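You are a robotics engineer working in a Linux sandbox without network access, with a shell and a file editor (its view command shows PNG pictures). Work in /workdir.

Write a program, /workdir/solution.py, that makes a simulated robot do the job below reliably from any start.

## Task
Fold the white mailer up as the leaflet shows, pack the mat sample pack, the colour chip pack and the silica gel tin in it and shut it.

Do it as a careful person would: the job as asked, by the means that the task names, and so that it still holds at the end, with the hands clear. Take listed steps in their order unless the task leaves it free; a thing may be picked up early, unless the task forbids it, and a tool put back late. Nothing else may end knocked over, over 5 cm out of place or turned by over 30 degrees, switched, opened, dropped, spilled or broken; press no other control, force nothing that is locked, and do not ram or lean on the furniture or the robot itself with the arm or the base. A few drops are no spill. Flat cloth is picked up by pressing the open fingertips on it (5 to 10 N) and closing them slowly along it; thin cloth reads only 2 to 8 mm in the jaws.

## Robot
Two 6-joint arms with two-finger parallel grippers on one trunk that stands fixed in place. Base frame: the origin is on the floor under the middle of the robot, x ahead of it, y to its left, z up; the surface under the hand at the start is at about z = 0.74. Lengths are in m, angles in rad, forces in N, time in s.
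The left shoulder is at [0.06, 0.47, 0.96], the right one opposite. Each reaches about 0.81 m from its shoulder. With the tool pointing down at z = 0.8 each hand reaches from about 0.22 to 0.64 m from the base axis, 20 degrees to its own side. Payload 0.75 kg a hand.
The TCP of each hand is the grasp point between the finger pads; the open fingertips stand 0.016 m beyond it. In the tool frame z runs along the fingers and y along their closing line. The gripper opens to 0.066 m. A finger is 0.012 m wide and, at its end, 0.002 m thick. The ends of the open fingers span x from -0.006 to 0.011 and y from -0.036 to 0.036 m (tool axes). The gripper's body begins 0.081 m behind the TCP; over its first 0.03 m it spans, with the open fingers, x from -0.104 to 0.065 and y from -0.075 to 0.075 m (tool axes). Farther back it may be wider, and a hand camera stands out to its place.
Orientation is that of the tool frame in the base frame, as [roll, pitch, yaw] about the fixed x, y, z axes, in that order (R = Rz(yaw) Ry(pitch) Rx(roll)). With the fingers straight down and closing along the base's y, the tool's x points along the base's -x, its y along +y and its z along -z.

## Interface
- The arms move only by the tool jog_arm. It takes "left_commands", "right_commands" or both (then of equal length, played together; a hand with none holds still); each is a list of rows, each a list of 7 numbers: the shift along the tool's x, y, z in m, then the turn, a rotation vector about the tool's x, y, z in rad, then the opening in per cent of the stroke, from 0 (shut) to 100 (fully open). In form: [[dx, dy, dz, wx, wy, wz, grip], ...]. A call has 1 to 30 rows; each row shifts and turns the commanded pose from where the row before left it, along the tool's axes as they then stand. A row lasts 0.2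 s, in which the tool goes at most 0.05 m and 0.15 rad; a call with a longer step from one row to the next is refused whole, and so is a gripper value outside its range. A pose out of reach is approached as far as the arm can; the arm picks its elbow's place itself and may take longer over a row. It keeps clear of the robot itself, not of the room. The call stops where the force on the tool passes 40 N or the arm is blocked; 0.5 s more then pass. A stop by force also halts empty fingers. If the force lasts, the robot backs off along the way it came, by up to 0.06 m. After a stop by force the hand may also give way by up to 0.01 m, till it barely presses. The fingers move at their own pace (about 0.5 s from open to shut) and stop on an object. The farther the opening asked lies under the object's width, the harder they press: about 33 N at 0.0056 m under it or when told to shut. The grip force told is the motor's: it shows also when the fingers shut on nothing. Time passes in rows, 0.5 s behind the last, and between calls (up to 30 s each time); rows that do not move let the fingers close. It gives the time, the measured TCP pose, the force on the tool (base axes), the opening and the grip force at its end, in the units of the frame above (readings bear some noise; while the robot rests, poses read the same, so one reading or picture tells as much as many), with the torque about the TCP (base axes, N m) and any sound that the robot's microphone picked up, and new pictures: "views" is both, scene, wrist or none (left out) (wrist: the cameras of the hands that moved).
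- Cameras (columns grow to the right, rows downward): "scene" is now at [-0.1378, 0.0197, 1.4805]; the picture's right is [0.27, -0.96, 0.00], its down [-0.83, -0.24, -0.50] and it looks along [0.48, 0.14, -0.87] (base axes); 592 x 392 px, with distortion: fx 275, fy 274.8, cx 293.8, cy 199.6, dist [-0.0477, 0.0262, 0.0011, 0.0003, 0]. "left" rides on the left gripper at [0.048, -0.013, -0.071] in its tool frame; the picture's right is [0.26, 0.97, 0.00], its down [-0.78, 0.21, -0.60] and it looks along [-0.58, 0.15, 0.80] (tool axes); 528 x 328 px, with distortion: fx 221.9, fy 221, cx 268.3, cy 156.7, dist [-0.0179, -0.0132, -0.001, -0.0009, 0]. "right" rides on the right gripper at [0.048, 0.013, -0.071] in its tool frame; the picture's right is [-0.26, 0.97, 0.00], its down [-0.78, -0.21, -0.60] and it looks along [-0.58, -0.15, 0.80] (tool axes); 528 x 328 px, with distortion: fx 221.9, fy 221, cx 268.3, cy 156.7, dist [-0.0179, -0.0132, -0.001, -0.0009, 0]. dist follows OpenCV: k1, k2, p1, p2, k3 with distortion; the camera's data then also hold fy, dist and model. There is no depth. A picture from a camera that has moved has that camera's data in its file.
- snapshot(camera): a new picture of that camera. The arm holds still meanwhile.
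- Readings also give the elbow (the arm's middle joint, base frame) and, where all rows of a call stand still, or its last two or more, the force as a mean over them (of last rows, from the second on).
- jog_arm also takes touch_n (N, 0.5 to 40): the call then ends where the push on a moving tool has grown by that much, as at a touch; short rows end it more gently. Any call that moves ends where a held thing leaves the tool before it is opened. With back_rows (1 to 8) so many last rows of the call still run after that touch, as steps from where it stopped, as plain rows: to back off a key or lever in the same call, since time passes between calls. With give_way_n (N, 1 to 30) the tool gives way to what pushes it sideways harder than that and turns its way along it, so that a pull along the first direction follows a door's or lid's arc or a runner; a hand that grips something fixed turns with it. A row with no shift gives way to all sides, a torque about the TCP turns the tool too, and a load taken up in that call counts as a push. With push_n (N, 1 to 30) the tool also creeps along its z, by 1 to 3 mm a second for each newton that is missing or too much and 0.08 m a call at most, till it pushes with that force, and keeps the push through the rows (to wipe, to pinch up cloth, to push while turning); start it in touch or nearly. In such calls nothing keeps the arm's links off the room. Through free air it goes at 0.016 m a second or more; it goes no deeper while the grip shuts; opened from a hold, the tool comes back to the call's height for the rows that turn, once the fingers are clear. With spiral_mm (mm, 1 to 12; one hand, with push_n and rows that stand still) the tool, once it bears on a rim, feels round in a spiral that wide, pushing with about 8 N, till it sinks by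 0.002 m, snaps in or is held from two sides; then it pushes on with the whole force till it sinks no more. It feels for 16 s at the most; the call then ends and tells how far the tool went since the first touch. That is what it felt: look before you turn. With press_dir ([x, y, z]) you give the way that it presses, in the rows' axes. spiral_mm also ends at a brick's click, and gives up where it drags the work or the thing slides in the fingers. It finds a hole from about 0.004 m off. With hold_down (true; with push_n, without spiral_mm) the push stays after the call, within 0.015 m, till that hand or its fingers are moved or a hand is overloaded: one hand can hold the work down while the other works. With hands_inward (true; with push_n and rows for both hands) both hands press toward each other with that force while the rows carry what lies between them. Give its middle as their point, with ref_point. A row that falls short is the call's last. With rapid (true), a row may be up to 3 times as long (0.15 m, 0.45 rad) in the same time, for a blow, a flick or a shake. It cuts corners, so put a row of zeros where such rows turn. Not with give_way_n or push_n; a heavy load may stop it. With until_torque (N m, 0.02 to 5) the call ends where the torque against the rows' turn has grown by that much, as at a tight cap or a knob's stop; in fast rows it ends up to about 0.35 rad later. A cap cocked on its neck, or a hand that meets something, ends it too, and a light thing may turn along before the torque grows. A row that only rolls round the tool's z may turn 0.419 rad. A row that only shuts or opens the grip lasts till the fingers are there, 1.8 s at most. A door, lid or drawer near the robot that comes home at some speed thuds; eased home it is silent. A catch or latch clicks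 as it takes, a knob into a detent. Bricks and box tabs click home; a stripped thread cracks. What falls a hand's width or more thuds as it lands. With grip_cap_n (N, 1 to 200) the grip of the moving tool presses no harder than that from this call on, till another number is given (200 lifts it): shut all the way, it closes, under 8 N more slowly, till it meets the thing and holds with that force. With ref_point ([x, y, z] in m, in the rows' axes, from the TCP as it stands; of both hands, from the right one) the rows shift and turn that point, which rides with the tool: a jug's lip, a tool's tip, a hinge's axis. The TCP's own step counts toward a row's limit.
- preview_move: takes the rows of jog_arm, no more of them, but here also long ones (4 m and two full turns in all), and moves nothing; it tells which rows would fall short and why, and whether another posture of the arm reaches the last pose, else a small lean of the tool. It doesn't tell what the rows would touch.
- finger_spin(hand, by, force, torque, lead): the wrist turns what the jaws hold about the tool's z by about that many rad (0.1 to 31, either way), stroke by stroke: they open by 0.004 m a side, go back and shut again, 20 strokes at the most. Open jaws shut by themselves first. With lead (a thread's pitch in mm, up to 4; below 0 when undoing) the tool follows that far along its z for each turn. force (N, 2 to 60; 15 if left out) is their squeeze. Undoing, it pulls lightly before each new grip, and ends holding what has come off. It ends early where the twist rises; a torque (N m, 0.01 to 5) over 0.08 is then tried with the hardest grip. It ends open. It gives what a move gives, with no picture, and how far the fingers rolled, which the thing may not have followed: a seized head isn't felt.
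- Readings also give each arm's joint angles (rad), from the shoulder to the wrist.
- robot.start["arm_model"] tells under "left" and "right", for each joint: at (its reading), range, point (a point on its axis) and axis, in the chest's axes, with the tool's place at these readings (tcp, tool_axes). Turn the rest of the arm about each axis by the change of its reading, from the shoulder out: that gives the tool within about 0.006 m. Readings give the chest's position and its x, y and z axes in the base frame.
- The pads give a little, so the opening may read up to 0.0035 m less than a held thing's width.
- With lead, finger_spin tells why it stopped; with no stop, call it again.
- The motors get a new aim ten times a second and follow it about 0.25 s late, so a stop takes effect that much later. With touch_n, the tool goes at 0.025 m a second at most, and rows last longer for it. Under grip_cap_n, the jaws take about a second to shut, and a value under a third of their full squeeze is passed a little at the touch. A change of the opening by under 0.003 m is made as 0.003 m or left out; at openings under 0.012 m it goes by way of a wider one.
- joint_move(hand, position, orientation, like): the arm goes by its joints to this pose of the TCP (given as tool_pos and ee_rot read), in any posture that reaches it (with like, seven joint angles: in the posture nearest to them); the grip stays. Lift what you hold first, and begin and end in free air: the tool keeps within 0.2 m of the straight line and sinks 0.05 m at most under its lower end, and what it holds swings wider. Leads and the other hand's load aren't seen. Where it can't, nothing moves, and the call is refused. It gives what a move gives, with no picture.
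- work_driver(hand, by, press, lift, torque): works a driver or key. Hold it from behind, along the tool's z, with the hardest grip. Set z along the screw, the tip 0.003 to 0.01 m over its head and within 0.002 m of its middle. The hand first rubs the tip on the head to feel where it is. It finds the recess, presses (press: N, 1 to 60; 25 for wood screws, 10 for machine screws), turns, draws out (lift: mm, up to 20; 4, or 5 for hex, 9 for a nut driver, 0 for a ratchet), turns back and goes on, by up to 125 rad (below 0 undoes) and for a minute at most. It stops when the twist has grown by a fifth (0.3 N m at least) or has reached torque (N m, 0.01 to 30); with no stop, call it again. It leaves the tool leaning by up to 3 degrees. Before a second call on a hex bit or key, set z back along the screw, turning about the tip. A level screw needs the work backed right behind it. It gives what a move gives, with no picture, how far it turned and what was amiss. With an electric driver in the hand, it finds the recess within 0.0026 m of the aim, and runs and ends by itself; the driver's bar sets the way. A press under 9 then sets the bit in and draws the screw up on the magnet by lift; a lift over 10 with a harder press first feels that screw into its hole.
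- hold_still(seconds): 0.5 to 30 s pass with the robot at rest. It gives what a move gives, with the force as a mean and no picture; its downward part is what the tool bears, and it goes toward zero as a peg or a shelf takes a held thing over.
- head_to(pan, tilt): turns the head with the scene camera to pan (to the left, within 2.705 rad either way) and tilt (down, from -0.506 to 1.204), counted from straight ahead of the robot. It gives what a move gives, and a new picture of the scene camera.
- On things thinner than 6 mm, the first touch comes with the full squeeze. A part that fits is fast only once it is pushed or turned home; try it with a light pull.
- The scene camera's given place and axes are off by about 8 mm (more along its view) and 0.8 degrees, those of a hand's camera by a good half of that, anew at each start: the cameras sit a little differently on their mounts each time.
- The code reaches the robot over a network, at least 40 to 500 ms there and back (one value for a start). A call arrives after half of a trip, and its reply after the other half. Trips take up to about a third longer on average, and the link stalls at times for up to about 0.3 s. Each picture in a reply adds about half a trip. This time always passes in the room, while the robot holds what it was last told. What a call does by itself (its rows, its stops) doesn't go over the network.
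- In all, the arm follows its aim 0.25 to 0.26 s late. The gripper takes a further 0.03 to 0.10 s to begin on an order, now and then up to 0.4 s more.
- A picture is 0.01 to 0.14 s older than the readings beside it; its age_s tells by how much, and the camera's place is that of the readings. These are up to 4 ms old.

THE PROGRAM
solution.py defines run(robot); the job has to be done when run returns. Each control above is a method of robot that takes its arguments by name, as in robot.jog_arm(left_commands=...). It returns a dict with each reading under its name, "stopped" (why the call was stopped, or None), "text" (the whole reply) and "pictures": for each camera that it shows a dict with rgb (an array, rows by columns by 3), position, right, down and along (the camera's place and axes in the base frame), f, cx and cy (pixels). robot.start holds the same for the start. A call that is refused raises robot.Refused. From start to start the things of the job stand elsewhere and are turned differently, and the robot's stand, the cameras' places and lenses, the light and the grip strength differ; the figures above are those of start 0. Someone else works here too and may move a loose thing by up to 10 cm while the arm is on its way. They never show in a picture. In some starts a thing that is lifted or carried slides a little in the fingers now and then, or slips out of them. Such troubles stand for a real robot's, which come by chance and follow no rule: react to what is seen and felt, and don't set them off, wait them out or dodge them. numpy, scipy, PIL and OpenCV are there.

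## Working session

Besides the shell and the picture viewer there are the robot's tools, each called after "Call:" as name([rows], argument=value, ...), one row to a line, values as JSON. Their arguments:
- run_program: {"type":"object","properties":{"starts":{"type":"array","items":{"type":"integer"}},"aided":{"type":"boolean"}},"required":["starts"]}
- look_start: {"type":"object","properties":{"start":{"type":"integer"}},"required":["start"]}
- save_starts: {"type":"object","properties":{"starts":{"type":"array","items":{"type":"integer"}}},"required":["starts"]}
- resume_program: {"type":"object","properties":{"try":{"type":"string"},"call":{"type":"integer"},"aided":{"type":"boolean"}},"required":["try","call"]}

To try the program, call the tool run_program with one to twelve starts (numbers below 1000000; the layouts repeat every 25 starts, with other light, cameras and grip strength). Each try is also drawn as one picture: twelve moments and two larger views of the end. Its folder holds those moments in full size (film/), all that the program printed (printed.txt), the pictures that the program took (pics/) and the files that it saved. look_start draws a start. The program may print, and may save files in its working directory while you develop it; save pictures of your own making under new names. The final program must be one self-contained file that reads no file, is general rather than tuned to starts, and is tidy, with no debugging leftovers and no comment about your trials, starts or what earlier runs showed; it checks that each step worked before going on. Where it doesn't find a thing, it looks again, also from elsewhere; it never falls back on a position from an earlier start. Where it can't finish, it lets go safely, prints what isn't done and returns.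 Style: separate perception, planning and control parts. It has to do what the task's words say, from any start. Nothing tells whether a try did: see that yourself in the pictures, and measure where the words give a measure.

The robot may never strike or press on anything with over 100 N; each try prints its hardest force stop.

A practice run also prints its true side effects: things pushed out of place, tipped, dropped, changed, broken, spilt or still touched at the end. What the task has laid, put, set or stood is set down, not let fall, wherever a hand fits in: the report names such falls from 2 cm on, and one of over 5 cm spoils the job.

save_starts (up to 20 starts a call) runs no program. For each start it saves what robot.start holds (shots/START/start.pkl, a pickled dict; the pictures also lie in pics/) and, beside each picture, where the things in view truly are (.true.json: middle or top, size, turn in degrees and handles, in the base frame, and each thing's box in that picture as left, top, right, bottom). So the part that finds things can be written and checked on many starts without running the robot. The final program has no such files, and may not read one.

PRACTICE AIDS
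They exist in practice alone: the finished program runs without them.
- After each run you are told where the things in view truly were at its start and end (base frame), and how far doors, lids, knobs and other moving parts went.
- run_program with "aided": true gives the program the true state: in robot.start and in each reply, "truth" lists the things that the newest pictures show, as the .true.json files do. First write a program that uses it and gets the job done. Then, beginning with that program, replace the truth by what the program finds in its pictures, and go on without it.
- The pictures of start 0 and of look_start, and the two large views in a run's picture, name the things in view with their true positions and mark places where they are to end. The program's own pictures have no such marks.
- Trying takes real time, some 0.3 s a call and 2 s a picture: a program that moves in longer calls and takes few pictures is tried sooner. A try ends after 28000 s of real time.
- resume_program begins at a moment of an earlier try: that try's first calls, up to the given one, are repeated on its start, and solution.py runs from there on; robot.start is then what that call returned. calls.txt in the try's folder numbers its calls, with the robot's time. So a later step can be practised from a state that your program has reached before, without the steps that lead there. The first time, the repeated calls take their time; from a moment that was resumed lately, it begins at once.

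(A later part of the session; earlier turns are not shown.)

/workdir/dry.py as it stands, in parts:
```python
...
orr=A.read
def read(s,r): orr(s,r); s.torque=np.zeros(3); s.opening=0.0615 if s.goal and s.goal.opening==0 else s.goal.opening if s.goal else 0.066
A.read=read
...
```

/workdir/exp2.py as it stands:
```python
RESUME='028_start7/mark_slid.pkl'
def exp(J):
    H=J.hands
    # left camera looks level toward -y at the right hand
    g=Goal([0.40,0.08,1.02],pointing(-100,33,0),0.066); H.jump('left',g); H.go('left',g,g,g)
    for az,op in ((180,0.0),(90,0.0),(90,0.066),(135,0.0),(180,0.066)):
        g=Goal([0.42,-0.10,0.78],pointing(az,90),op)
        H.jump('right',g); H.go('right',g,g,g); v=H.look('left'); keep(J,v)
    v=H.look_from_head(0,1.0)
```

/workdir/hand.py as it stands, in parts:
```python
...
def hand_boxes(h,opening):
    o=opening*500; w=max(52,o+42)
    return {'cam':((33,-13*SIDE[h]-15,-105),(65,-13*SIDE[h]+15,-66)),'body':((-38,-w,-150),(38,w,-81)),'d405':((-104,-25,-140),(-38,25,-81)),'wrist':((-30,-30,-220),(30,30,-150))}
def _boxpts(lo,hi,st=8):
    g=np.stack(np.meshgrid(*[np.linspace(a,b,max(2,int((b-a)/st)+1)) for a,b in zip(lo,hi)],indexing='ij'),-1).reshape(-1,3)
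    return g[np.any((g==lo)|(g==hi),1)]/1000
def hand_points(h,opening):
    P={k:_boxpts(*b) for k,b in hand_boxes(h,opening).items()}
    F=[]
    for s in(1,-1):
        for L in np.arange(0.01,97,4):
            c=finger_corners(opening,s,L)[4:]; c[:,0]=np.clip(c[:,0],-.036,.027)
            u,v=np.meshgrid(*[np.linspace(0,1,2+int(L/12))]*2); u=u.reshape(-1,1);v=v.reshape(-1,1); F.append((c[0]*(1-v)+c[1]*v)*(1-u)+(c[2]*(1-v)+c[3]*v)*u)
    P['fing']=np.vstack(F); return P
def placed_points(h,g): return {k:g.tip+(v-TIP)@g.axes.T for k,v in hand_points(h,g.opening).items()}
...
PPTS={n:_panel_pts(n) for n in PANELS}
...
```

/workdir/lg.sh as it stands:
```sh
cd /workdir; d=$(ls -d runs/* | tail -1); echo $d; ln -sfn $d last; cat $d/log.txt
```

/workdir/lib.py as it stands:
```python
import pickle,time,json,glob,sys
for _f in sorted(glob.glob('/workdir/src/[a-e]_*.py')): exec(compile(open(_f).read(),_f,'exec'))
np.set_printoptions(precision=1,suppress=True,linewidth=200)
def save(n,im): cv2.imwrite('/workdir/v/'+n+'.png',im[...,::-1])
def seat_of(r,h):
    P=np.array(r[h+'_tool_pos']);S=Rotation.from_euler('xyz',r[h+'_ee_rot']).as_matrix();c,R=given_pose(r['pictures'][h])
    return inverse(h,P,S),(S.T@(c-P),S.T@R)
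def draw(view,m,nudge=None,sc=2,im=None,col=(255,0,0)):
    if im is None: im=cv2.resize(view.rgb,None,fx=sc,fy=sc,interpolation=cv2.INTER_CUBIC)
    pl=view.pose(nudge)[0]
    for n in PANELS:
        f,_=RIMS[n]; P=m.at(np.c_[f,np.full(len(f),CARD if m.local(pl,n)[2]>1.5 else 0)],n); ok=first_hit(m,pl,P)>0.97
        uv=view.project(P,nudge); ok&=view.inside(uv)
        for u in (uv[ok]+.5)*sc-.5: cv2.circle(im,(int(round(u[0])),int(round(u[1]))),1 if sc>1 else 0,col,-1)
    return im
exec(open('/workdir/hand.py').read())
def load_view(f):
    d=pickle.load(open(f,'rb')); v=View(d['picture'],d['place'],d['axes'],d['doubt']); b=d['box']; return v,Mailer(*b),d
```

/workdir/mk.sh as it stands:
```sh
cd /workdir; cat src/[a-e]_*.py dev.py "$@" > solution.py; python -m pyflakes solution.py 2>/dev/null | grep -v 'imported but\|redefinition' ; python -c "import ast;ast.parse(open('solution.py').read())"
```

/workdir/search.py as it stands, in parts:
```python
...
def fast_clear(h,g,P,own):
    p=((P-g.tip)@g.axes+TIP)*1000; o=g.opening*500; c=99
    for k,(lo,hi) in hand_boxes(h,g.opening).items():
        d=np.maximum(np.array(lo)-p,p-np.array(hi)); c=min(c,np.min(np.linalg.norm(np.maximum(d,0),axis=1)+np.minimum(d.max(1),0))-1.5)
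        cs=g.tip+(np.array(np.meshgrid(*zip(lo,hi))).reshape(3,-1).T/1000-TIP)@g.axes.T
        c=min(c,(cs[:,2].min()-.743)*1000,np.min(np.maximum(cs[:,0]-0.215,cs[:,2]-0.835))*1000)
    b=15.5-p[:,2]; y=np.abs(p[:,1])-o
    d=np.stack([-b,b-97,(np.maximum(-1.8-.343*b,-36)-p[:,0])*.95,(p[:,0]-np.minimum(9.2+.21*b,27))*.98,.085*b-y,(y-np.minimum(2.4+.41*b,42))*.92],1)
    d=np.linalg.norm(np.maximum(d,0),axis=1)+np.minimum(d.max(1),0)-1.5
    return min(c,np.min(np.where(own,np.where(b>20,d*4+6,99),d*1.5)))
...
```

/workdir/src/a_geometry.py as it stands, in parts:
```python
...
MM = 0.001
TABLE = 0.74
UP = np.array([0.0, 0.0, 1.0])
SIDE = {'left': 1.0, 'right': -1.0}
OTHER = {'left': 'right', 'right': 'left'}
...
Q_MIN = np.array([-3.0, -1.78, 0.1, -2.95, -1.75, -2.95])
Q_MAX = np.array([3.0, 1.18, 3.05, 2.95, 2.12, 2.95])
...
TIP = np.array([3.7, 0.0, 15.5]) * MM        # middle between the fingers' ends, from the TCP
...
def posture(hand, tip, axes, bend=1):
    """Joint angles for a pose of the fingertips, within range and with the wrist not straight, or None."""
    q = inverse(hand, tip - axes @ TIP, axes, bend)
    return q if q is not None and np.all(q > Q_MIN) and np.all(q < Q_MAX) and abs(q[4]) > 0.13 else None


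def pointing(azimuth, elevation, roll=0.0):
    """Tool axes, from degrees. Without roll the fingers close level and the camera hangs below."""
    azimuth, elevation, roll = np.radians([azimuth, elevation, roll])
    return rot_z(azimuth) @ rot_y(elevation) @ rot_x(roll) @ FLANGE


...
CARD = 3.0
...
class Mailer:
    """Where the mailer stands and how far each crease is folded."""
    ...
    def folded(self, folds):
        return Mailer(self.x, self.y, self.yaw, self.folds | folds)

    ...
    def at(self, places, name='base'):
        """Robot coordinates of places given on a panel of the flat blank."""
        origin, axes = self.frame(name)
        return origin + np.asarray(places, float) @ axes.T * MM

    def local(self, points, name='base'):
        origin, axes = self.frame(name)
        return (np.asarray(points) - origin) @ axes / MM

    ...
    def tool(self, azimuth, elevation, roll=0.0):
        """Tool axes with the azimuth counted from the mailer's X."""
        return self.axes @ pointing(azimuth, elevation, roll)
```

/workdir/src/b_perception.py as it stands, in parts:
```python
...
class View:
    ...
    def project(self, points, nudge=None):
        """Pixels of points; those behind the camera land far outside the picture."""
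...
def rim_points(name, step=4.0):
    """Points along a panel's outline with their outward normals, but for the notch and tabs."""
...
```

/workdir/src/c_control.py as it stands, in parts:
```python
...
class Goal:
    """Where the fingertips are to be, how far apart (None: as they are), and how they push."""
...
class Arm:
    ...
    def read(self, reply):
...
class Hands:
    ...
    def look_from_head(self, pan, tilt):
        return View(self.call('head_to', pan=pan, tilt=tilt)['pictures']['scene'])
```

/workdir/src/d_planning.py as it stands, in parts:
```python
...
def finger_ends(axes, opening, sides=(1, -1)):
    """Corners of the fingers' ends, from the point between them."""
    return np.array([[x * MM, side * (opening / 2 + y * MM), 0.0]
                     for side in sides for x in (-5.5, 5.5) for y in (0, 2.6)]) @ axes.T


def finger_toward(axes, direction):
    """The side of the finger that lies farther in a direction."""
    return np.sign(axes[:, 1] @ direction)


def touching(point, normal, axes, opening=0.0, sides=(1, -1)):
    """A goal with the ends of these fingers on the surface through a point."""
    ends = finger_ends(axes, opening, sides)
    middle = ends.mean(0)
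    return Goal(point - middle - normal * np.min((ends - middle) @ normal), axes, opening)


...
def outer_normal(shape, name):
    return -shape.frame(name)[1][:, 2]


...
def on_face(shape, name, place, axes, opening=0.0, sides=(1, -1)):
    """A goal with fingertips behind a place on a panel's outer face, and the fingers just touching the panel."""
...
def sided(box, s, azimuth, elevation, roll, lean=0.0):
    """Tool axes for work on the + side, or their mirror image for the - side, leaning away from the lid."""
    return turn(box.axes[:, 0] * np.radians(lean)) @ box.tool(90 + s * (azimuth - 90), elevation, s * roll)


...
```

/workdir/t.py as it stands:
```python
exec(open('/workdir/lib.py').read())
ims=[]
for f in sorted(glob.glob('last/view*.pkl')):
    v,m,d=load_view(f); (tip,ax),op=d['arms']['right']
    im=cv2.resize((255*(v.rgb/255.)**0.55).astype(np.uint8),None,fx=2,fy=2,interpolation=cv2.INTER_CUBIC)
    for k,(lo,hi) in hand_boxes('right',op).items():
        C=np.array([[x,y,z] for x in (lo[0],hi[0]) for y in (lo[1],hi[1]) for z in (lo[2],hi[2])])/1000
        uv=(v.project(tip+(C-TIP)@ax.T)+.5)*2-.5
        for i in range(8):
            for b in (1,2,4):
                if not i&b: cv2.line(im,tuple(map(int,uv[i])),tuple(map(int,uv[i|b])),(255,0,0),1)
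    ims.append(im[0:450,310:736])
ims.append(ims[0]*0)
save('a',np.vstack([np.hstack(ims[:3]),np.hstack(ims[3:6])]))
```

Call:
resume_program(try="028_start7", call=73)

```text
start 7: the program ran to its end; ended at 151 s after 18 calls; force stops 0; side effects: none; picture: runs/044_start7/film.png
truly, at the start (base frame, m): white mailer middle [0.354, 0.041, 0.741], turned -92.0 degrees; mat sample pack middle [0.621, -0.254, 0.748], turned 118.0 degrees; white mailer inside top [0.358, 0.041, 0.743], turned -92.0 degrees; colour chip pack middle [0.417, 0.331, 0.748], turned -97.0 degrees; silica gel tin middle [0.554, 0.305, 0.748], turned -56.0 degrees; white mailer left inner wall middle [0.36, 0.237, 0.741], turned to 0.0 degrees (shut 90.0, open 0.0); white mailer right front ear middle [0.269, -0.075, 0.741], turned to -0.0 degrees (shut 90.0, open 0.0); white mailer right outer wall middle [0.351, -0.088, 0.741], turned to -0.0 degrees (shut 90.0, open 0.0); white mailer left wall top middle [0.359, 0.204, 0.741], turned to 0.0 degrees (shut 90.0, open 0.0); white mailer right wall top middle [0.35, -0.122, 0.741], turned to 0.0 degrees (shut 90.0, open 0.0); white mailer right inner wall middle [0.349, -0.155, 0.741], turned to 0.0 degrees (shut 90.0, open 0.0); white mailer front wall middle [0.272, 0.043, 0.741], turned to -0.0 degrees (shut 90.0, open 0.0); white mailer left back ear middle [0.439, 0.156, 0.741], turned to 0.0 degrees (shut 90.0, open 0.0); white mailer left outer wall middle [0.358, 0.17, 0.741], turned to -0.0 degrees (shut 90.0, open 0.0); white mailer left lid wing middle [0.522, 0.145, 0.741], turned to 0.0 degrees (shut 90.0, open 0.0); white mailer right back ear middle [0.433, -0.079, 0.741], turned to 0.0 degrees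 (shut 90.0, open 0.0)
truly, at the end (base frame, m): white mailer middle [0.417, 0.002, 0.741], turned -91.0 degrees; mat sample pack middle [0.621, -0.254, 0.748], turned 118.0 degrees; white mailer inside top [0.421, 0.002, 0.743], turned -91.0 degrees; colour chip pack middle [0.417, 0.331, 0.748], turned -97.0 degrees; silica gel tin middle [0.554, 0.305, 0.748], turned -56.0 degrees; white mailer right outer wall middle [0.413, -0.127, 0.742], turned to 0.0 degrees (shut 90.0, open 0.0); white mailer right wall top middle [0.412, -0.16, 0.742], turned to 0.0 degrees (shut 90.0, open 0.0); white mailer right back ear middle [0.495, -0.118, 0.742], turned to 0.0 degrees (shut 90.0, open 0.0); white mailer right front ear middle [0.332, -0.113, 0.742], turned to 0.0 degrees (shut 90.0, open 0.0); white mailer right inner wall middle [0.412, -0.194, 0.742], turned to -0.0 degrees (shut 90.0, open 0.0); white mailer back wall middle [0.5, 0.0, 0.742], turned to 0.0 degrees (shut 90.0, open 0.0); white mailer front wall middle [0.334, 0.004, 0.742], turned to 0.1 degrees (shut 90.0, open 0.0); white mailer right lid wing middle [0.578, -0.111, 0.742], turned to 0.0 degrees (shut 90.0, open 0.0); white mailer lid middle [0.581, -0.002, 0.742], turned to -0.0 degrees (shut 90.0, open 0.0); white mailer left outer wall middle [0.42, 0.131, 0.742], turned to 0.0 degrees (shut 90.0, open 0.0); white mailer left back ear middle [0.501, 0.118, 0.742], turned to 0.1 degrees (shut 90.0, open 0.0)
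truly, parts that move: white mailer left inner wall turns from 90 (shut) to 0 (open) degrees: 0 at the start, 0 to 0.1 on the way, 0.1 at the end; white mailer right front ear turns from 90 (shut) to 0 (open) degrees: -0 at the start, -0 to -0 on the way, 0 at the end; white mailer right outer wall turns from 90 (shut) to 0 (open) degrees: -0 at the start, -0 to -0 on the way, 0 at the end; white mailer left wall top turns from 90 (shut) to 0 (open) degrees: 0 at the start, 0 to 0.2 on the way, 0.2 at the end; white mailer right wall top turns from 90 (shut) to 0 (open) degrees: 0 at the start, 0 to 0 on the way, 0 at the end; white mailer right inner wall turns from 90 (shut) to 0 (open) degrees: 0 at the start, 0 to 0 on the way, -0 at the end; white mailer front wall turns from 90 (shut) to 0 (open) degrees: -0 at the start, -0 to 0.1 on the way, 0.1 at the end; white mailer left back ear turns from 90 (shut) to 0 (open) degrees: 0 at the start, 0 to 0.1 on the way, 0.1 at the end
```

```bash
cd /workdir && sh lg.sh; sed -i 's/im\[60:560,310:736\]/im[0:450,310:736]/' t.py; python t.py
```

```text
runs/044_start7
calls 91 time 12
```

View /workdir/v/a.png

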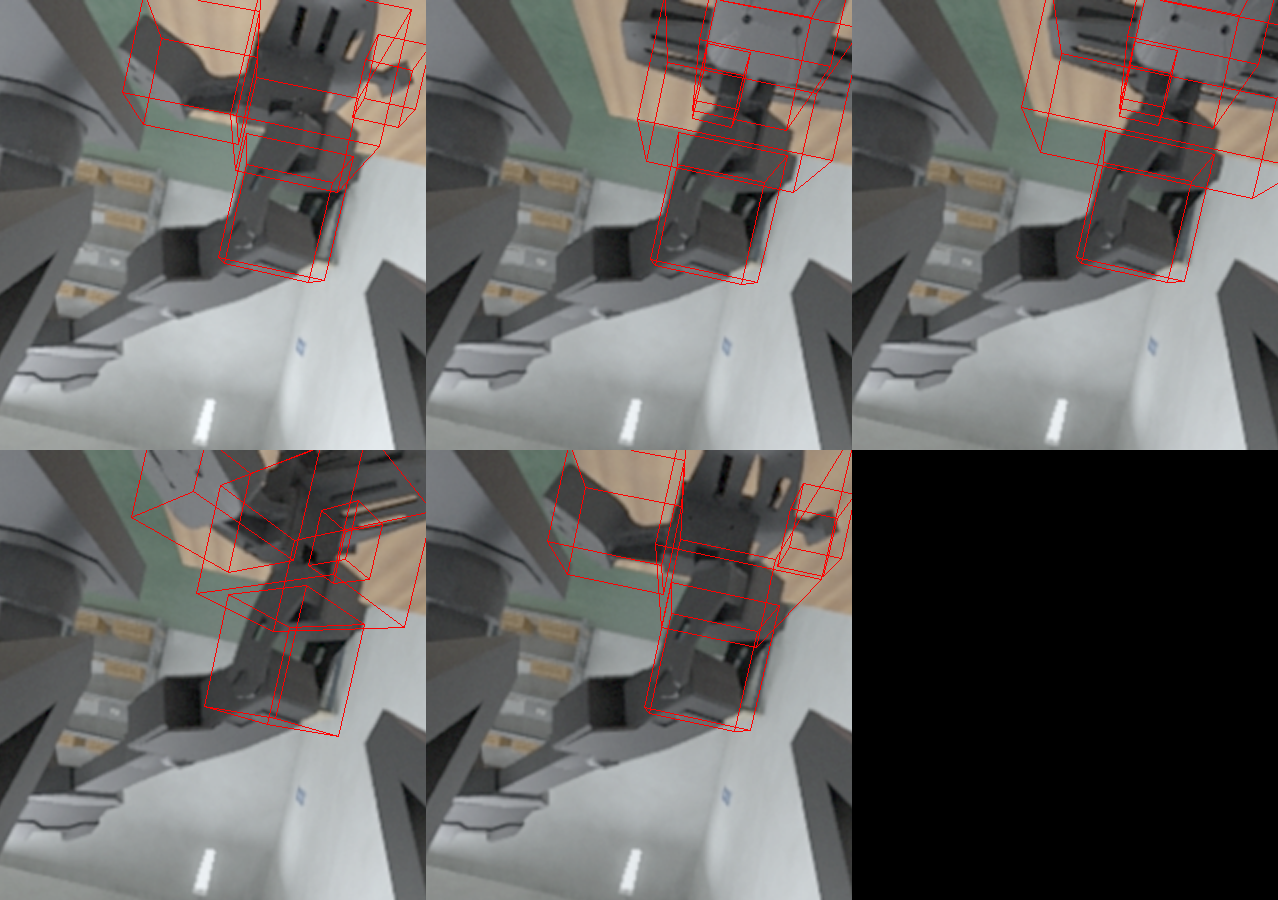

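```bash
cd /workdir && python - <<'E'
p='exp2.py'; s=open(p).read()
s=s.replace("Goal([0.40,0.08,1.02],pointing(-100,33,0),0.066)","Goal([0.43,0.10,0.925],pointing(-100,37,0),0.066)")
s=s.replace("((180,0.0),(90,0.0),(90,0.066),(135,0.0),(180,0.066))","((180,0.0),(270,0.0))")
s=s.replace("[0.42,-0.10,0.78]","[0.42,-0.08,0.77]").replace("    v=H.look_from_head(0,1.0)\n","")
open(p,'w').write(s)
E
sh mk.sh exp2.py; cat > t.py <<'E'
exec(open('/workdir/lib.py').read())
ims=[]
for f,k in zip(sorted(glob.glob('last/view*.pkl')),(0,1)):
    v,m,d=load_view(f); (tip,ax),op=d['arms']['right']
    # rectify onto tool mid plane
    u,w=np.meshgrid(np.arange(-130,130,0.4),np.arange(-220,30,0.4))
    P=np.zeros(u.shape+(3,)); P[...,k]=u; P[...,2]=w
    uv=v.project(tip+(P/1000-TIP)@ax.T).astype(np.float32)
    im=cv2.remap((255*(v.rgb/255.)**0.55).astype(np.uint8),uv[...,0],uv[...,1],cv2.INTER_CUBIC)
    for a in range(-120,130,20): cv2.line(im,(int((a+130)/.4),0),(int((a+130)/.4),700),(255,0,0) if a else (0,0,255),1); cv2.putText(im,str(a),(int((a+130)/.4),615),0,.4,(0,0,255))
    for a in range(-200,30,20): cv2.line(im,(0,int((a+220)/.4)),(700,int((a+220)/.4)),(255,0,0) if a else (0,0,255),1); cv2.putText(im,str(a),(0,int((a+220)/.4)),0,.4,(0,0,255))
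    print((v.place-tip)@ax*1000+TIP*1000)
    ims.append(im)
save('a',np.hstack(ims))
E
```

```text
(no output)
```

Call:
resume_program(try="028_start7", call=73)

```text
start 7: the program ran to its end; ended at 142 s after 8 calls; force stops 0; side effects: none; picture: runs/045_start7/film.png
truly, at the start (base frame, m): white mailer middle [0.354, 0.041, 0.741], turned -92.0 degrees; mat sample pack middle [0.621, -0.254, 0.748], turned 118.0 degrees; white mailer inside top [0.358, 0.041, 0.743], turned -92.0 degrees; colour chip pack middle [0.417, 0.331, 0.748], turned -97.0 degrees; silica gel tin middle [0.554, 0.305, 0.748], turned -56.0 degrees; white mailer left inner wall middle [0.36, 0.237, 0.741], turned to 0.0 degrees (shut 90.0, open 0.0); white mailer right front ear middle [0.269, -0.075, 0.741], turned to -0.0 degrees (shut 90.0, open 0.0); white mailer right outer wall middle [0.351, -0.088, 0.741], turned to -0.0 degrees (shut 90.0, open 0.0); white mailer left wall top middle [0.359, 0.204, 0.741], turned to 0.0 degrees (shut 90.0, open 0.0); white mailer right wall top middle [0.35, -0.122, 0.741], turned to 0.0 degrees (shut 90.0, open 0.0); white mailer right inner wall middle [0.349, -0.155, 0.741], turned to 0.0 degrees (shut 90.0, open 0.0); white mailer front wall middle [0.272, 0.043, 0.741], turned to -0.0 degrees (shut 90.0, open 0.0); white mailer left back ear middle [0.439, 0.156, 0.741], turned to 0.0 degrees (shut 90.0, open 0.0); white mailer left outer wall middle [0.358, 0.17, 0.741], turned to -0.0 degrees (shut 90.0, open 0.0); white mailer left lid wing middle [0.522, 0.145, 0.741], turned to 0.0 degrees (shut 90.0, open 0.0); white mailer right back ear middle [0.433, -0.079, 0.741], turned to 0.0 degrees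 (shut 90.0, open 0.0)
truly, at the end (base frame, m): white mailer middle [0.417, 0.002, 0.741], turned -91.0 degrees; mat sample pack middle [0.621, -0.254, 0.748], turned 118.0 degrees; white mailer inside top [0.421, 0.002, 0.743], turned -91.0 degrees; colour chip pack middle [0.417, 0.331, 0.748], turned -97.0 degrees; silica gel tin middle [0.554, 0.305, 0.748], turned -56.0 degrees; white mailer right outer wall middle [0.413, -0.127, 0.742], turned to 0.0 degrees (shut 90.0, open 0.0); white mailer right back ear middle [0.495, -0.118, 0.742], turned to 0.0 degrees (shut 90.0, open 0.0); white mailer right wall top middle [0.412, -0.16, 0.742], turned to 0.0 degrees (shut 90.0, open 0.0); white mailer right front ear middle [0.332, -0.113, 0.742], turned to 0.0 degrees (shut 90.0, open 0.0); white mailer back wall middle [0.5, 0.0, 0.742], turned to 0.0 degrees (shut 90.0, open 0.0); white mailer right inner wall middle [0.412, -0.194, 0.742], turned to -0.0 degrees (shut 90.0, open 0.0); white mailer front wall middle [0.334, 0.004, 0.742], turned to 0.1 degrees (shut 90.0, open 0.0); white mailer right lid wing middle [0.578, -0.111, 0.742], turned to 0.0 degrees (shut 90.0, open 0.0); white mailer lid middle [0.581, -0.002, 0.742], turned to -0.0 degrees (shut 90.0, open 0.0); white mailer left outer wall middle [0.42, 0.131, 0.742], turned to 0.0 degrees (shut 90.0, open 0.0); white mailer left wall top middle [0.421, 0.165, 0.742], turned to 0.2 degrees (shut 90.0, open 0.0)
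truly, parts that move: white mailer left inner wall turns from 90 (shut) to 0 (open) degrees: 0 at the start, 0 to 0.1 on the way, 0.1 at the end; white mailer right front ear turns from 90 (shut) to 0 (open) degrees: -0 at the start, -0 to -0 on the way, 0 at the end; white mailer right outer wall turns from 90 (shut) to 0 (open) degrees: -0 at the start, -0 to -0 on the way, 0 at the end; white mailer left wall top turns from 90 (shut) to 0 (open) degrees: 0 at the start, 0 to 0.2 on the way, 0.2 at the end; white mailer right wall top turns from 90 (shut) to 0 (open) degrees: 0 at the start, 0 to 0 on the way, 0 at the end; white mailer right inner wall turns from 90 (shut) to 0 (open) degrees: 0 at the start, 0 to 0 on the way, -0 at the end; white mailer front wall turns from 90 (shut) to 0 (open) degrees: -0 at the start, -0 to 0.1 on the way, 0.1 at the end; white mailer left back ear turns from 90 (shut) to 0 (open) degrees: 0 at the start, 0 to 0.1 on the way, 0.1 at the end
```

```bash
cd /workdir && sh lg.sh; python t.py
```

```text
runs/045_start7
calls 81 time 7
[  20.  -277.2 -155.9]
[ 281.4   13.3 -157.2]
```

View /workdir/v/a.png

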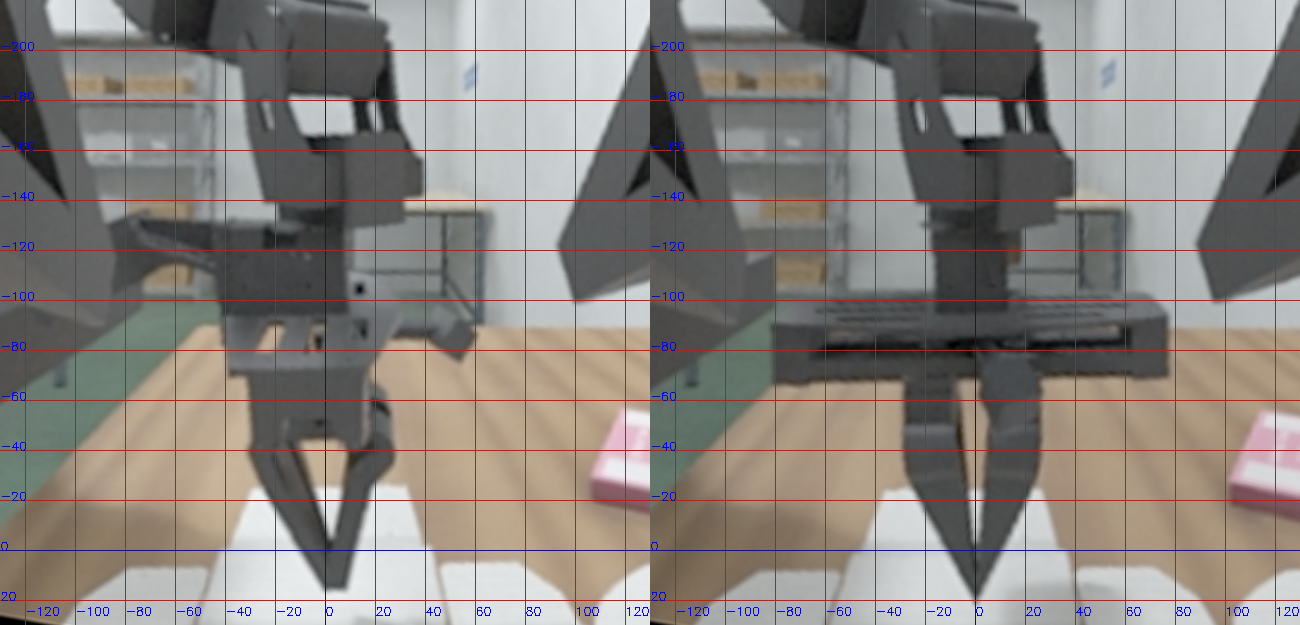

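```bash
cd /workdir && python - <<'E'
p='hand.py'; s=open(p).read()
a=s.index("    o=opening*500; w=max"); b=s.index("def _boxpts")
s=s[:a]+"""    return {'cam':((24,-13*SIDE[h]-14,-102),(65,-13*SIDE[h]+14,-72)),'rail':((-30,-76,-104),(24,76,-76)),'motor':((-42,-18,-132),(10,18,-96)),'d405':((-112,-24,-135),(-42,24,-83)),'wrist':((-32,-32,-220),(32,32,-132))}
"""+s[b:]
s=s.replace("np.maximum(-1.8-.343*b,-36)","np.maximum(-1.8-.42*b,-29)").replace("np.minimum(9.2+.21*b,27)","np.minimum(9.2+.25*b,25)").replace("np.minimum(2.4+.41*b,42)","np.minimum(2.4+.43*b,27)")
s=s.replace("c[:,0]=np.clip(c[:,0],-.036,.027)","c[:,0]=np.clip(c[:,0],-.029,.025); c[:,1]=np.clip(c[:,1],-opening/2-.027,opening/2+.027)")
open(p,'w').write(s)
p='dry.py'; s=open(p).read()
s=s.replace("s.opening=0.0615 if s.goal and s.goal.opening==0 else","s.opening=0.0615 if s.goal and 0.049<s.goal.opening<0.053 else")
open(p,'w').write(s)
E
sh mk.sh exp.py;  python dry.py | grep -v 'pinch_up.*tip/\|bear_down\|release\|wing+:-[12]\|ear+:0' ; cat search.py
```

```text
 call 157 hold:1084 n5 room 0.38 gap:1@2
 call 162 pinch_up:1135 n8 room 0.03 gap:2@0
 call 168 hold:1084 n5 room 0.42 l/tip/front:-6@4 l/fing/front:-5@4
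 call 173 reach:1144 n9 room 0.15 r/rail/table:-17@8 l/tip/front:-6@0 l/fing/front:-5@8
 call 174 reach:1146 n5 room 0.14 r/rail/table:-17@0 l/tip/front:-6@0 l/fing/front:-5@4 r/fing/wing+:-3@4
 call 179 hover:1079 n6 room 0.37 r/rail/table:-15@5
 call 180 hold:1084 n5 room 0.44 r/rail/table:-15@4
 call 184 overbend:1150 n14 room 0.14 r/rail/table:-15@0 r/fing/wing+:-3@0
 call 187 overbend:1154 n17 room 0.14 r/rail/table:-15@10 r/fing/wing+:-3@6
 call 196 reach:1144 n9 room 0.45 r/rail/deck:-1@8
 call 197 reach:1146 n1 room 0.44 r/rail/deck:5@0
 call 198 overbend:1150 n20 room 0.35 gap:3@18 r/rail/deck:5@0
 call 201 overbend:1154 n11 room 0.37 gap:3@0
 call 211 reach:1144 n9 room 0.18 r/rail/table:1@8
 call 213 overbend:1150 n26 room 0.17 r/fing/wing+:-3@2 r/rail/table:3@0
 call 228 overbend:1150 n40 room 0.27 r/fing/wing+:-3@30 l/rail/wing-:-1@26
 call 231 overbend:1154 n20 room 0.42 r/fing/wing+:-3@2 l/rail/wing-:-1@6
 call 241 reach:1146 n4 room 0.43 r/fing/front ear+:-2@3
 call 242 overbend:1150 n20 room 0.40 r/rail/inner+:-11@19 r/rail/table:-4@19 r/fing/front ear+:-2@0
 call 245 overbend:1154 n13 room 0.42 r/rail/inner+:-10@0 r/rail/table:-1@0
 call 249 reach:1146 n4 room 0.27 r/fing/back ear+:-1@3
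 call 250 overbend:1150 n20 room 0.27 r/rail/inner+:-3@19 r/fing/back ear+:-1@2 r/rail/top+:3@19
 call 253 overbend:1154 n13 room 0.44 r/rail/inner+:-2@0
 call 266 roll:1257 n6 room 0.46 gap:3@4 r/d405/tuck:6@2
 call 268 roll:1257 n8 room 0.47 r/tip/inner+:-4@0 r/fing/outer+:-1@2 r/fing/top+:-1@2 r/fing/inner+:1@0 gap:3@0 r/d405/tuck:4@7 r/d405/lid:5@7
 call 270 roll:1257 n3 room 0.49 r/d405/tuck:4@0 r/d405/lid:4@2 r/d405/wing+:5@2 gap:13@0
# orientation search along a stroke; use after exec(lib.py)
from multiprocessing import Pool
def cloud(shape,name,extra=None):
    P=[];own=[]
    for n,p in PPTS.items():
        k=len(rim_points(n,2.0)[0]); q=np.vstack([p[:-k][::3],p[-k:][::2]]); P.append(shape.at(q,n)); own+=[n==name]*len(q)
    if extra is not None: P.append(extra); own+=[False]*len(extra)
    return np.vstack(P),np.array(own)
def fast_clear(h,g,P,own):
    p=((P-g.tip)@g.axes+TIP)*1000; o=g.opening*500; c=99
    for k,(lo,hi) in hand_boxes(h,g.opening).items():
        d=np.maximum(np.array(lo)-p,p-np.array(hi)); c=min(c,np.min(np.linalg.norm(np.maximum(d,0),axis=1)+np.minimum(d.max(1),0))-1.5)
        cs=g.tip+(np.array(np.meshgrid(*zip(lo,hi))).reshape(3,-1).T/1000-TIP)@g.axes.T
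        c=min(c,(cs[:,2].min()-.743)*1000,np.min(np.maximum(cs[:,0]-0.215,cs[:,2]-0.835))*1000)
    b=15.5-p[:,2]; y=np.abs(p[:,1])-o
    d=np.stack([-b,b-97,(np.maximum(-1.8-.343*b,-36)-p[:,0])*.95,(p[:,0]-np.minimum(9.2+.21*b,27))*.98,.085*b-y,(y-np.minimum(2.4+.41*b,42))*.92],1)
    d=np.linalg.norm(np.maximum(d,0),axis=1)+np.minimum(d.max(1),0)-1.5
    return min(c,np.min(np.where(own,np.where(b>20,d*4+6,99),d*1.5)))
def _one(i):
    h,mk,shape,name,O,bend,extra=_JOB[i]; P,own=cloud(shape,name,extra); out=[]
    for o in O:
        g=mk(shape.tool(*o)); q=posture(h,g.tip,g.axes,bend)
        if q is None or abs(q[4])<0.28 or q[2]<0.35 or min(np.min(q-Q_MIN),np.min(Q_MAX-q))<0.15: continue
        c=fast_clear(h,g,P,own)
        if c>-12: out.append((o,q,c))
    return out
def search(h,steps,azs,els,rolls,extra=None,want=16,bends=(1,-1),smooth=1.0):
    """steps: (label,make_goal(axes),shape,panel)"""
    global _JOB
    O=[(a,e,r) for a in azs for e in els for r in rolls]
    for bend in bends:
        _JOB=[(h,mk,s,n,O,bend,extra) for _,mk,s,n in steps]
        with Pool() as p: C=p.map(_one,range(len(steps)))
        if not all(C): print('bend',bend,'none at',[s[0] for s,c in zip(steps,C) if not c]); continue
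        cost=None;back=[]
        for i,c in enumerate(C):
            pen=np.array([max(0,want-x[2])**2/20 for x in c]); Q=np.array([np.r_[x[1],np.radians(x[0])*1.0] for x in c])
            if cost is None: cost=pen
            else:
                D=((Q[:,None]-Qp[None])**2).sum(2)*4*smooth+cost[None]; back.append(D.argmin(1)); cost=D.min(1)+pen
            Qp=Q
        j=[cost.argmin()]
        for b in back[::-1]: j.append(b[j[-1]])
        print('bend',bend,'cost %.1f'%cost.min(),' | '.join(f'{s[0]}: {tuple(int(v) for v in c[k][0])} c{c[k][2]:.0f} q5 {c[k][1][4]:.1f}' for s,c,k in zip(steps,C,j[::-1])))
```

```bash
cd /workdir && cat > search.py <<'E'
# orientation search along a stroke; use after exec(lib.py)
from multiprocessing import Pool
from scipy.spatial import cKDTree
def cloud(shape,name,extra=None):
    P=[];own=[]
    for n,p in PPTS.items():
        k=len(rim_points(n,2.0)[0]); q=np.vstack([p[:-k][::3],p[-k:][::2]]); P.append(shape.at(q,n)); own+=[n in name]*len(q)
    if extra is not None: P.append(extra); own+=[False]*len(extra)
    return np.vstack(P),np.array(own)
_CS={h:np.vstack([np.array(np.meshgrid(*zip(lo,hi))).reshape(3,-1).T/1000-TIP for lo,hi in hand_boxes(h,0).values()]) for h in SIDE}
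def fast_clear(h,g,P,own,touch=None):
    cs=g.tip+_CS[h]@g.axes.T
    c=min((cs[:,2].min()-.743)*1000,np.min(np.maximum(cs[:,0]-0.215,cs[:,2]-0.835))*1000)
    if c<-12: return c
    p=((P-g.tip)@g.axes+TIP)*1000; o=g.opening*500; near=p[(p[:,2]<-45)]
    for k,(lo,hi) in hand_boxes(h,g.opening).items():
        if len(near): d=np.maximum(np.array(lo)-near,near-np.array(hi)); c=min(c,np.min(np.linalg.norm(np.maximum(d,0),axis=1)+np.minimum(d.max(1),0))-1.5)
    m=(p[:,2]<40)&(np.abs(p[:,0])<55)&(np.abs(p[:,1])<o+55); p=p[m]; own=own[m]
    if not len(p): return c
    b=15.5-p[:,2]; y=np.abs(p[:,1])-o
    d=np.stack([-b,b-97,(np.maximum(-1.8-.42*b,-29)-p[:,0])*.95,(p[:,0]-np.minimum(9.2+.25*b,25))*.98,.085*b-y,(y-np.minimum(2.4+.43*b,27))*.92],1)
    d=np.linalg.norm(np.maximum(d,0),axis=1)+np.minimum(d.max(1),0)-1.5
    if touch is not None and o>0: own=own&(p[:,1]*touch>0)
    return min(c,np.min(np.where(own,np.where(b>45,d*4+6,99),d*1.5)))
def roomy(q): return q is not None and abs(q[4])>0.28 and q[2]>0.35 and min(np.min(q-Q_MIN),np.min(Q_MAX-q))>0.15
def _one(i):
    h,mk,shape,name,O,bend,extra=_JOB[i]; P,own=cloud(shape,name,extra); out=[]
    for o in O:
        r=mk(shape.tool(*o[:3]),o[3]*MM)
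        if r is None: continue
        g,touch,pen=r; q=posture(h,g.tip,g.axes,bend)
        if not roomy(q): continue
        tipz=(g.tip+finger_ends(g.axes,g.opening))[:,2].min()*1000-740
        c=min(fast_clear(h,g,P,own,touch),tipz*3)
        if c>-8: out.append((o,q,c,pen))
    return out
def search(h,steps,azs,els,rolls,ops=(0,),extra=None,want=16,bends=(1,-1),smooth=1.0):
    """steps: (label,make_goal(axes,opening)->(goal,touching side,penalty),shape,panels)"""
    global _JOB
    O=[(a,e,r,o) for a in azs for e in els for r in rolls for o in ops]
    for bend in bends:
        _JOB=[(h,mk,s,n,O,bend,extra) for _,mk,s,n in steps]
        with Pool(2) as p: C=p.map(_one,range(len(steps)))
        if not all(C): print('bend',bend,'none at',[s[0] for s,c in zip(steps,C) if not c]); continue
        cost=None;back=[]
        for i,c in enumerate(C):
            pen=np.array([max(0,want-x[2])**2/20+x[3] for x in c]); Q=np.array([np.r_[x[1],np.radians(x[0])*[1,1,1,.6]] for x in c])
            if cost is None: cost=pen
            else:
                D=((Q**2).sum(1)[:,None]+(Qp**2).sum(1)[None]-2*Q@Qp.T)*4*smooth+cost[None]; back.append(D.argmin(1)); cost=D.min(1)+pen
            Qp=Q
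        j=[cost.argmin()]
        for b in back[::-1]: j.append(b[j[-1]])
        print('bend',bend,'cost %.1f'%cost.min(),' | '.join(f'{s[0]}: {tuple(int(v) for v in c[k][0])} c{c[k][2]:.0f} p{c[k][3]:.1f} q5 {c[k][1][4]:.1f}' for s,c,k in zip(steps,C,j[::-1])))
def facer(shape,name,place,steep=25):
    """push on the outer face with the outer finger; penalty for a steep wedge at the rim"""
    n=outer_normal(shape,name)
    def mk(ax,op):
        side=finger_toward(ax,n) or 1
        if op>0 and abs(ax[:,1]@n)<0.3: return None
        sides=[side] if op>0 else (1,-1)
        g=on_face(shape,name,place,ax,op,sides); gap=(g.tip-touching(shape.at([*place,0],name),n,ax,op,sides).tip)@n/MM
        return g,side,(gap/steep*3)**2/3
    return mk
def _hold(a):
    h,box,clouds,T,place,O=_JOB+(a,); out=[]
    return out
def holder(h,box,shapes,others,places,azs,els,rolls,top=4,op=0.0):
    """others: goals of the other hand"""
    global _JOB
    P=np.vstack([cloud(s,())[0] for s in shapes]); P=P[P[:,2]>TABLE+0.004]; P=P[np.unique(np.round(P/0.004),axis=0,return_index=True)[1]]
    if len(others):
        Q=np.vstack([v for g in others for v in placed_points(OTHER[h],g).values()]); Q=Q[np.unique(np.round(Q/0.008),axis=0,return_index=True)[1]]
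    else: Q=np.zeros((1,3))
    _JOB=(h,box,P,Q,[(a,e,r) for a in azs for e in els for r in rolls],op)
    with Pool(2) as p: R=sum(p.map(_hold,places),[])
    for r in sorted(R,reverse=True)[:top]: print('  hold',r)
def _hold(place):
    h,box,P,Q,O,op=_JOB; out=[]
    for o in O:
        ax=box.tool(*o); g=touching(box.at([*place,CARD]),UP,ax,op)
        if not any(roomy(posture(h,g.tip,ax,b)) and roomy(posture(h,g.tip+UP*0.08,ax,b)) for b in (1,-1)): continue
        c=fast_clear(h,g,P,np.zeros(len(P),bool))
        if c<0: continue
        c2=fast_clear(h,g,Q,np.zeros(len(Q),bool))-10
        out.append((round(min(c,c2,25)+0.02*o[1],1),round(c),round(c2),place,o))
    return sorted(out,reverse=True)[:1]
B0=Mailer(0.413,0,-np.pi/2,{'inner+':21,'inner-':21,'front':19})
E
cat > t.py <<'E'
exec(open('/workdir/lib.py').read()); exec(open('/workdir/search.py').read())
steps=[]
for f in (12,25,45,70,100):
    s=B0.folded({'back':f}); steps.append((f,facer(s,'wing+',(122,174)),s,('wing+',)))
search('right',steps,range(130,211,15),(5,15,22,30,38,50),range(-180,180,20),(0,30,66),bends=(1,-1))
E
time python t.py
```

```text
bend 1 cost 2.1 12: (175, 30, 60, 66) c16 p0.4 q5 0.9 | 25: (175, 30, 60, 66) c45 p0.3 q5 0.9 | 45: (175, 30, 60, 66) c51 p0.2 q5 0.9 | 70: (175, 30, 60, 66) c49 p0.1 q5 0.9 | 100: (190, 30, 60, 66) c34 p0.0 q5 1.1
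bend -1 cost 2.1 12: (175, 30, 60, 66) c16 p0.4 q5 -0.9 | 25: (175, 30, 60, 66) c45 p0.3 q5 -0.9 | 45: (175, 30, 60, 66) c51 p0.2 q5 -0.9 | 70: (175, 30, 60, 66) c49 p0.1 q5 -0.9 | 100: (190, 30, 60, 66) c34 p0.0 q5 -1.1
real	0m7.873s
user	0m13.180s
sys	0m0.519s
```

```bash
cd /workdir && cat > t.py <<'E'
exec(open('/workdir/lib.py').read()); exec(open('/workdir/search.py').read())
B1=B0.folded({'front':85})
steps=[]
for f,pl in ((45,(100,192)),(70,(92,195)),(95,(92,195)),(122,(92,195)),(149,(92,195))):
    s=B1.folded({'back':f}); steps.append((f,facer(s,'wing+',pl,15),s,('wing+','lid')))
search('right',steps,range(150,211,10),(5,15,22,30,38,50),range(-180,180,15),(0,30,50),bends=(1,),want=20)
print('front')
B2=B0.folded({'back':55})
steps=[]
for f,dp in ((14,8),(30,10),(55,12),(90,12),(120,12),(149,12)):
    s=B2.folded({'front':f}); steps.append((f,facer(s,'front',(40,dp-112.7),12),s,('front',)))
search('right',steps,range(70,161,10),(40,50,58,66,74,82),range(-180,180,15),(0,30,66),want=16)
E
time python t.py
```

```text
bend 1 cost 1.4 45: (180, 15, 0, 50) c33 p0.2 q5 1.2 | 70: (190, 15, 0, 50) c25 p0.0 q5 1.3 | 95: (200, 15, 0, 50) c26 p0.0 q5 1.4 | 122: (210, 15, 0, 50) c30 p0.0 q5 1.5 | 149: (210, 15, 0, 50) c21 p0.0 q5 1.4
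front
bend 1 cost 9.8 14: (90, 66, -90, 66) c5 p2.0 q5 0.8 | 30: (90, 66, -90, 66) c16 p0.9 q5 0.8 | 55: (90, 66, -90, 30) c23 p0.0 q5 0.8 | 90: (90, 66, -90, 0) c33 p0.0 q5 0.8 | 120: (90, 66, -90, 0) c49 p0.0 q5 0.8 | 149: (90, 66, -90, 0) c43 p0.0 q5 0.8
bend -1 cost 9.8 14: (90, 66, 90, 66) c5 p2.0 q5 -0.8 | 30: (90, 66, 90, 66) c16 p0.9 q5 -0.8 | 55: (90, 66, 90, 30) c23 p0.0 q5 -0.8 | 90: (90, 66, 90, 0) c33 p0.0 q5 -0.8 | 120: (90, 66, 90, 0) c49 p0.0 q5 -0.8 | 149: (90, 66, 90, 0) c43 p0.0 q5 -0.8
real	0m27.726s
user	0m42.746s
sys	0m7.793s
```

```bash
cd /workdir && cat > t.py <<'E'
exec(open('/workdir/lib.py').read()); exec(open('/workdir/search.py').read())
B1=B0.folded({'front':85,'back':83})
for wall,y in (('front',-1),('back',1)):
    steps=[]; n=wall+' ear+'
    for f in (-10,25,60,100,140):
        s=B1.folded({n:f}); steps.append((f,facer(s,n,(130,76*y),12),s,(n,)))
    print(wall); search('right',steps,range(120,231,12),(30,38,46,55,65,75,85),range(-180,180,20),(0,40),want=18,bends=(1,))
    B1=B1.folded({n:80})
E
time python t.py
```

```text
front
bend 1 cost 1.8 -10: (168, 46, 0, 40) c30 p0.0 q5 0.5 | 25: (168, 46, 0, 40) c32 p0.0 q5 0.5 | 60: (168, 46, 0, 0) c24 p0.0 q5 0.5 | 100: (168, 46, 0, 0) c20 p0.0 q5 0.5 | 140: (168, 46, 0, 40) c18 p0.0 q5 0.4
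back
bend 1 cost 9.3 -10: (180, 46, -140, 40) c20 p0.3 q5 0.7 | 25: (180, 46, -120, 40) c21 p0.0 q5 0.7 | 60: (168, 46, -100, 0) c18 p0.0 q5 0.5 | 100: (168, 46, -100, 0) c12 p0.0 q5 0.5 | 140: (168, 38, -100, 0) c10 p0.0 q5 0.6
real	0m15.367s
user	0m24.708s
sys	0m0.839s
```

```bash
cd /workdir && cat > t.py <<'E'
exec(open('/workdir/lib.py').read()); exec(open('/workdir/search.py').read())
B1=B0.folded({'front':87,'back':86,'front ear+':88,'back ear+':88})
steps=[]; N=('outer+','top+','inner+')
def pusher(s,place):
    n=outer_normal(s,'inner+')
    def mk(ax,op):
        sides=[finger_toward(ax,B1.axes[:,0])] if op>0 else (1,-1)
        g=on_face(s,'inner+',place,ax,op,sides); gap=(g.tip-touching(s.at([*place,0],'inner+'),n,ax,op,sides).tip)@n/MM
        return g,sides[0],(gap/12*3)**2/3
    return mk
def strad(s):
    def mk(ax,op):
        if abs(ax[:,1]@B1.axes[:,0])<0.97 or op!=0: return None
        sides=[finger_toward(ax,-B1.axes[:,0])]; gap=103-B1.local(s.at([209,0,0],'inner+'))[0]
        return on_face(s,'inner+',(209,0),ax,gap*MM,sides),None,0
    return mk
for F,dp in (((0,0,21),10),((25,2,31),14),((60,3,31),18),((90,5,31),20),((90,52,37),20),((90,76,39),16)):
    s=B1.folded(dict(zip(N,F))); steps.append((sum(F),pusher(s,(224.7-dp,0)),s,N))
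for F in ((90,90,47),(90,90,82)):
    s=B1.folded(dict(zip(N,F))); steps.append((sum(F),strad(s),s,N))
# orientation grid by lean
import itertools
class Sh:
    def __init__(s,m): s.m=m
    def __getattr__(s,k): return getattr(s.m,k)
    def tool(s,lean,el,roll): return sided(s.m,1,180,el,roll,lean)
steps=[(a,b,Sh(c),d) for a,b,c,d in steps]
for rolls in ((60,75,90,105),(-60,-75,-90,-105,-120)):
    search('right',steps,range(0,41,5),(30,40,50,60,70,80,90),rolls,(0,30,60),want=18)
E
time python t.py
```

```text
bend 1 cost 20.4 21: (0, 70, 90, 60) c19 p2.4 q5 0.6 | 58: (5, 70, 90, 60) c54 p0.1 q5 0.7 | 94: (15, 70, 90, 60) c43 p0.0 q5 0.6 | 126: (25, 70, 75, 60) c32 p0.0 q5 0.4 | 179: (30, 70, 75, 60) c24 p0.0 q5 0.4 | 205: (30, 80, 75, 30) c17 p0.0 q5 0.6 | 227: (30, 90, 90, 0) c7 p0.0 q5 0.7 | 262: (30, 90, 90, 0) c7 p0.0 q5 0.6
bend -1 cost 27.2 21: (40, 70, 105, 60) c13 p1.0 q5 -0.4 | 58: (40, 70, 75, 60) c58 p0.0 q5 -0.3 | 94: (40, 70, 90, 60) c67 p0.0 q5 -0.3 | 126: (40, 70, 90, 60) c69 p0.0 q5 -0.4 | 179: (35, 70, 90, 30) c19 p0.0 q5 -0.3 | 205: (35, 80, 90, 0) c24 p0.0 q5 -0.5 | 227: (30, 90, 90, 0) c7 p0.0 q5 -0.7 | 262: (30, 90, 90, 0) c7 p0.0 q5 -0.6
bend 1 cost 21.2 21: (0, 70, -75, 60) c9 p3.4 q5 0.6 | 58: (5, 70, -75, 60) c42 p0.1 q5 0.7 | 94: (10, 70, -90, 60) c53 p0.0 q5 0.7 | 126: (15, 70, -90, 60) c30 p0.0 q5 0.6 | 179: (15, 70, -90, 60) c25 p0.0 q5 0.6 | 205: (15, 80, -90, 30) c24 p0.0 q5 0.7 | 227: (10, 90, -90, 0) c8 p0.0 q5 0.9 | 262: (10, 90, -90, 0) c8 p0.0 q5 0.9
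bend -1 cost 44.5 21: (35, 80, -90, 60) c-4 p3.5 q5 -0.3 | 58: (40, 80, -75, 60) c18 p0.2 q5 -0.4 | 94: (40, 80, -75, 30) c46 p0.0 q5 -0.5 | 126: (40, 80, -90, 0) c44 p0.0 q5 -0.5 | 179: (35, 80, -90, 0) c29 p0.0 q5 -0.5 | 205: (30, 80, -90, 0) c26 p0.0 q5 -0.5 | 227: (25, 90, -90, 0) c7 p0.0 q5 -0.7 | 262: (20, 90, -90, 0) c7 p0.0 q5 -0.7
real	0m10.613s
user	0m20.050s
sys	0m0.250s
```

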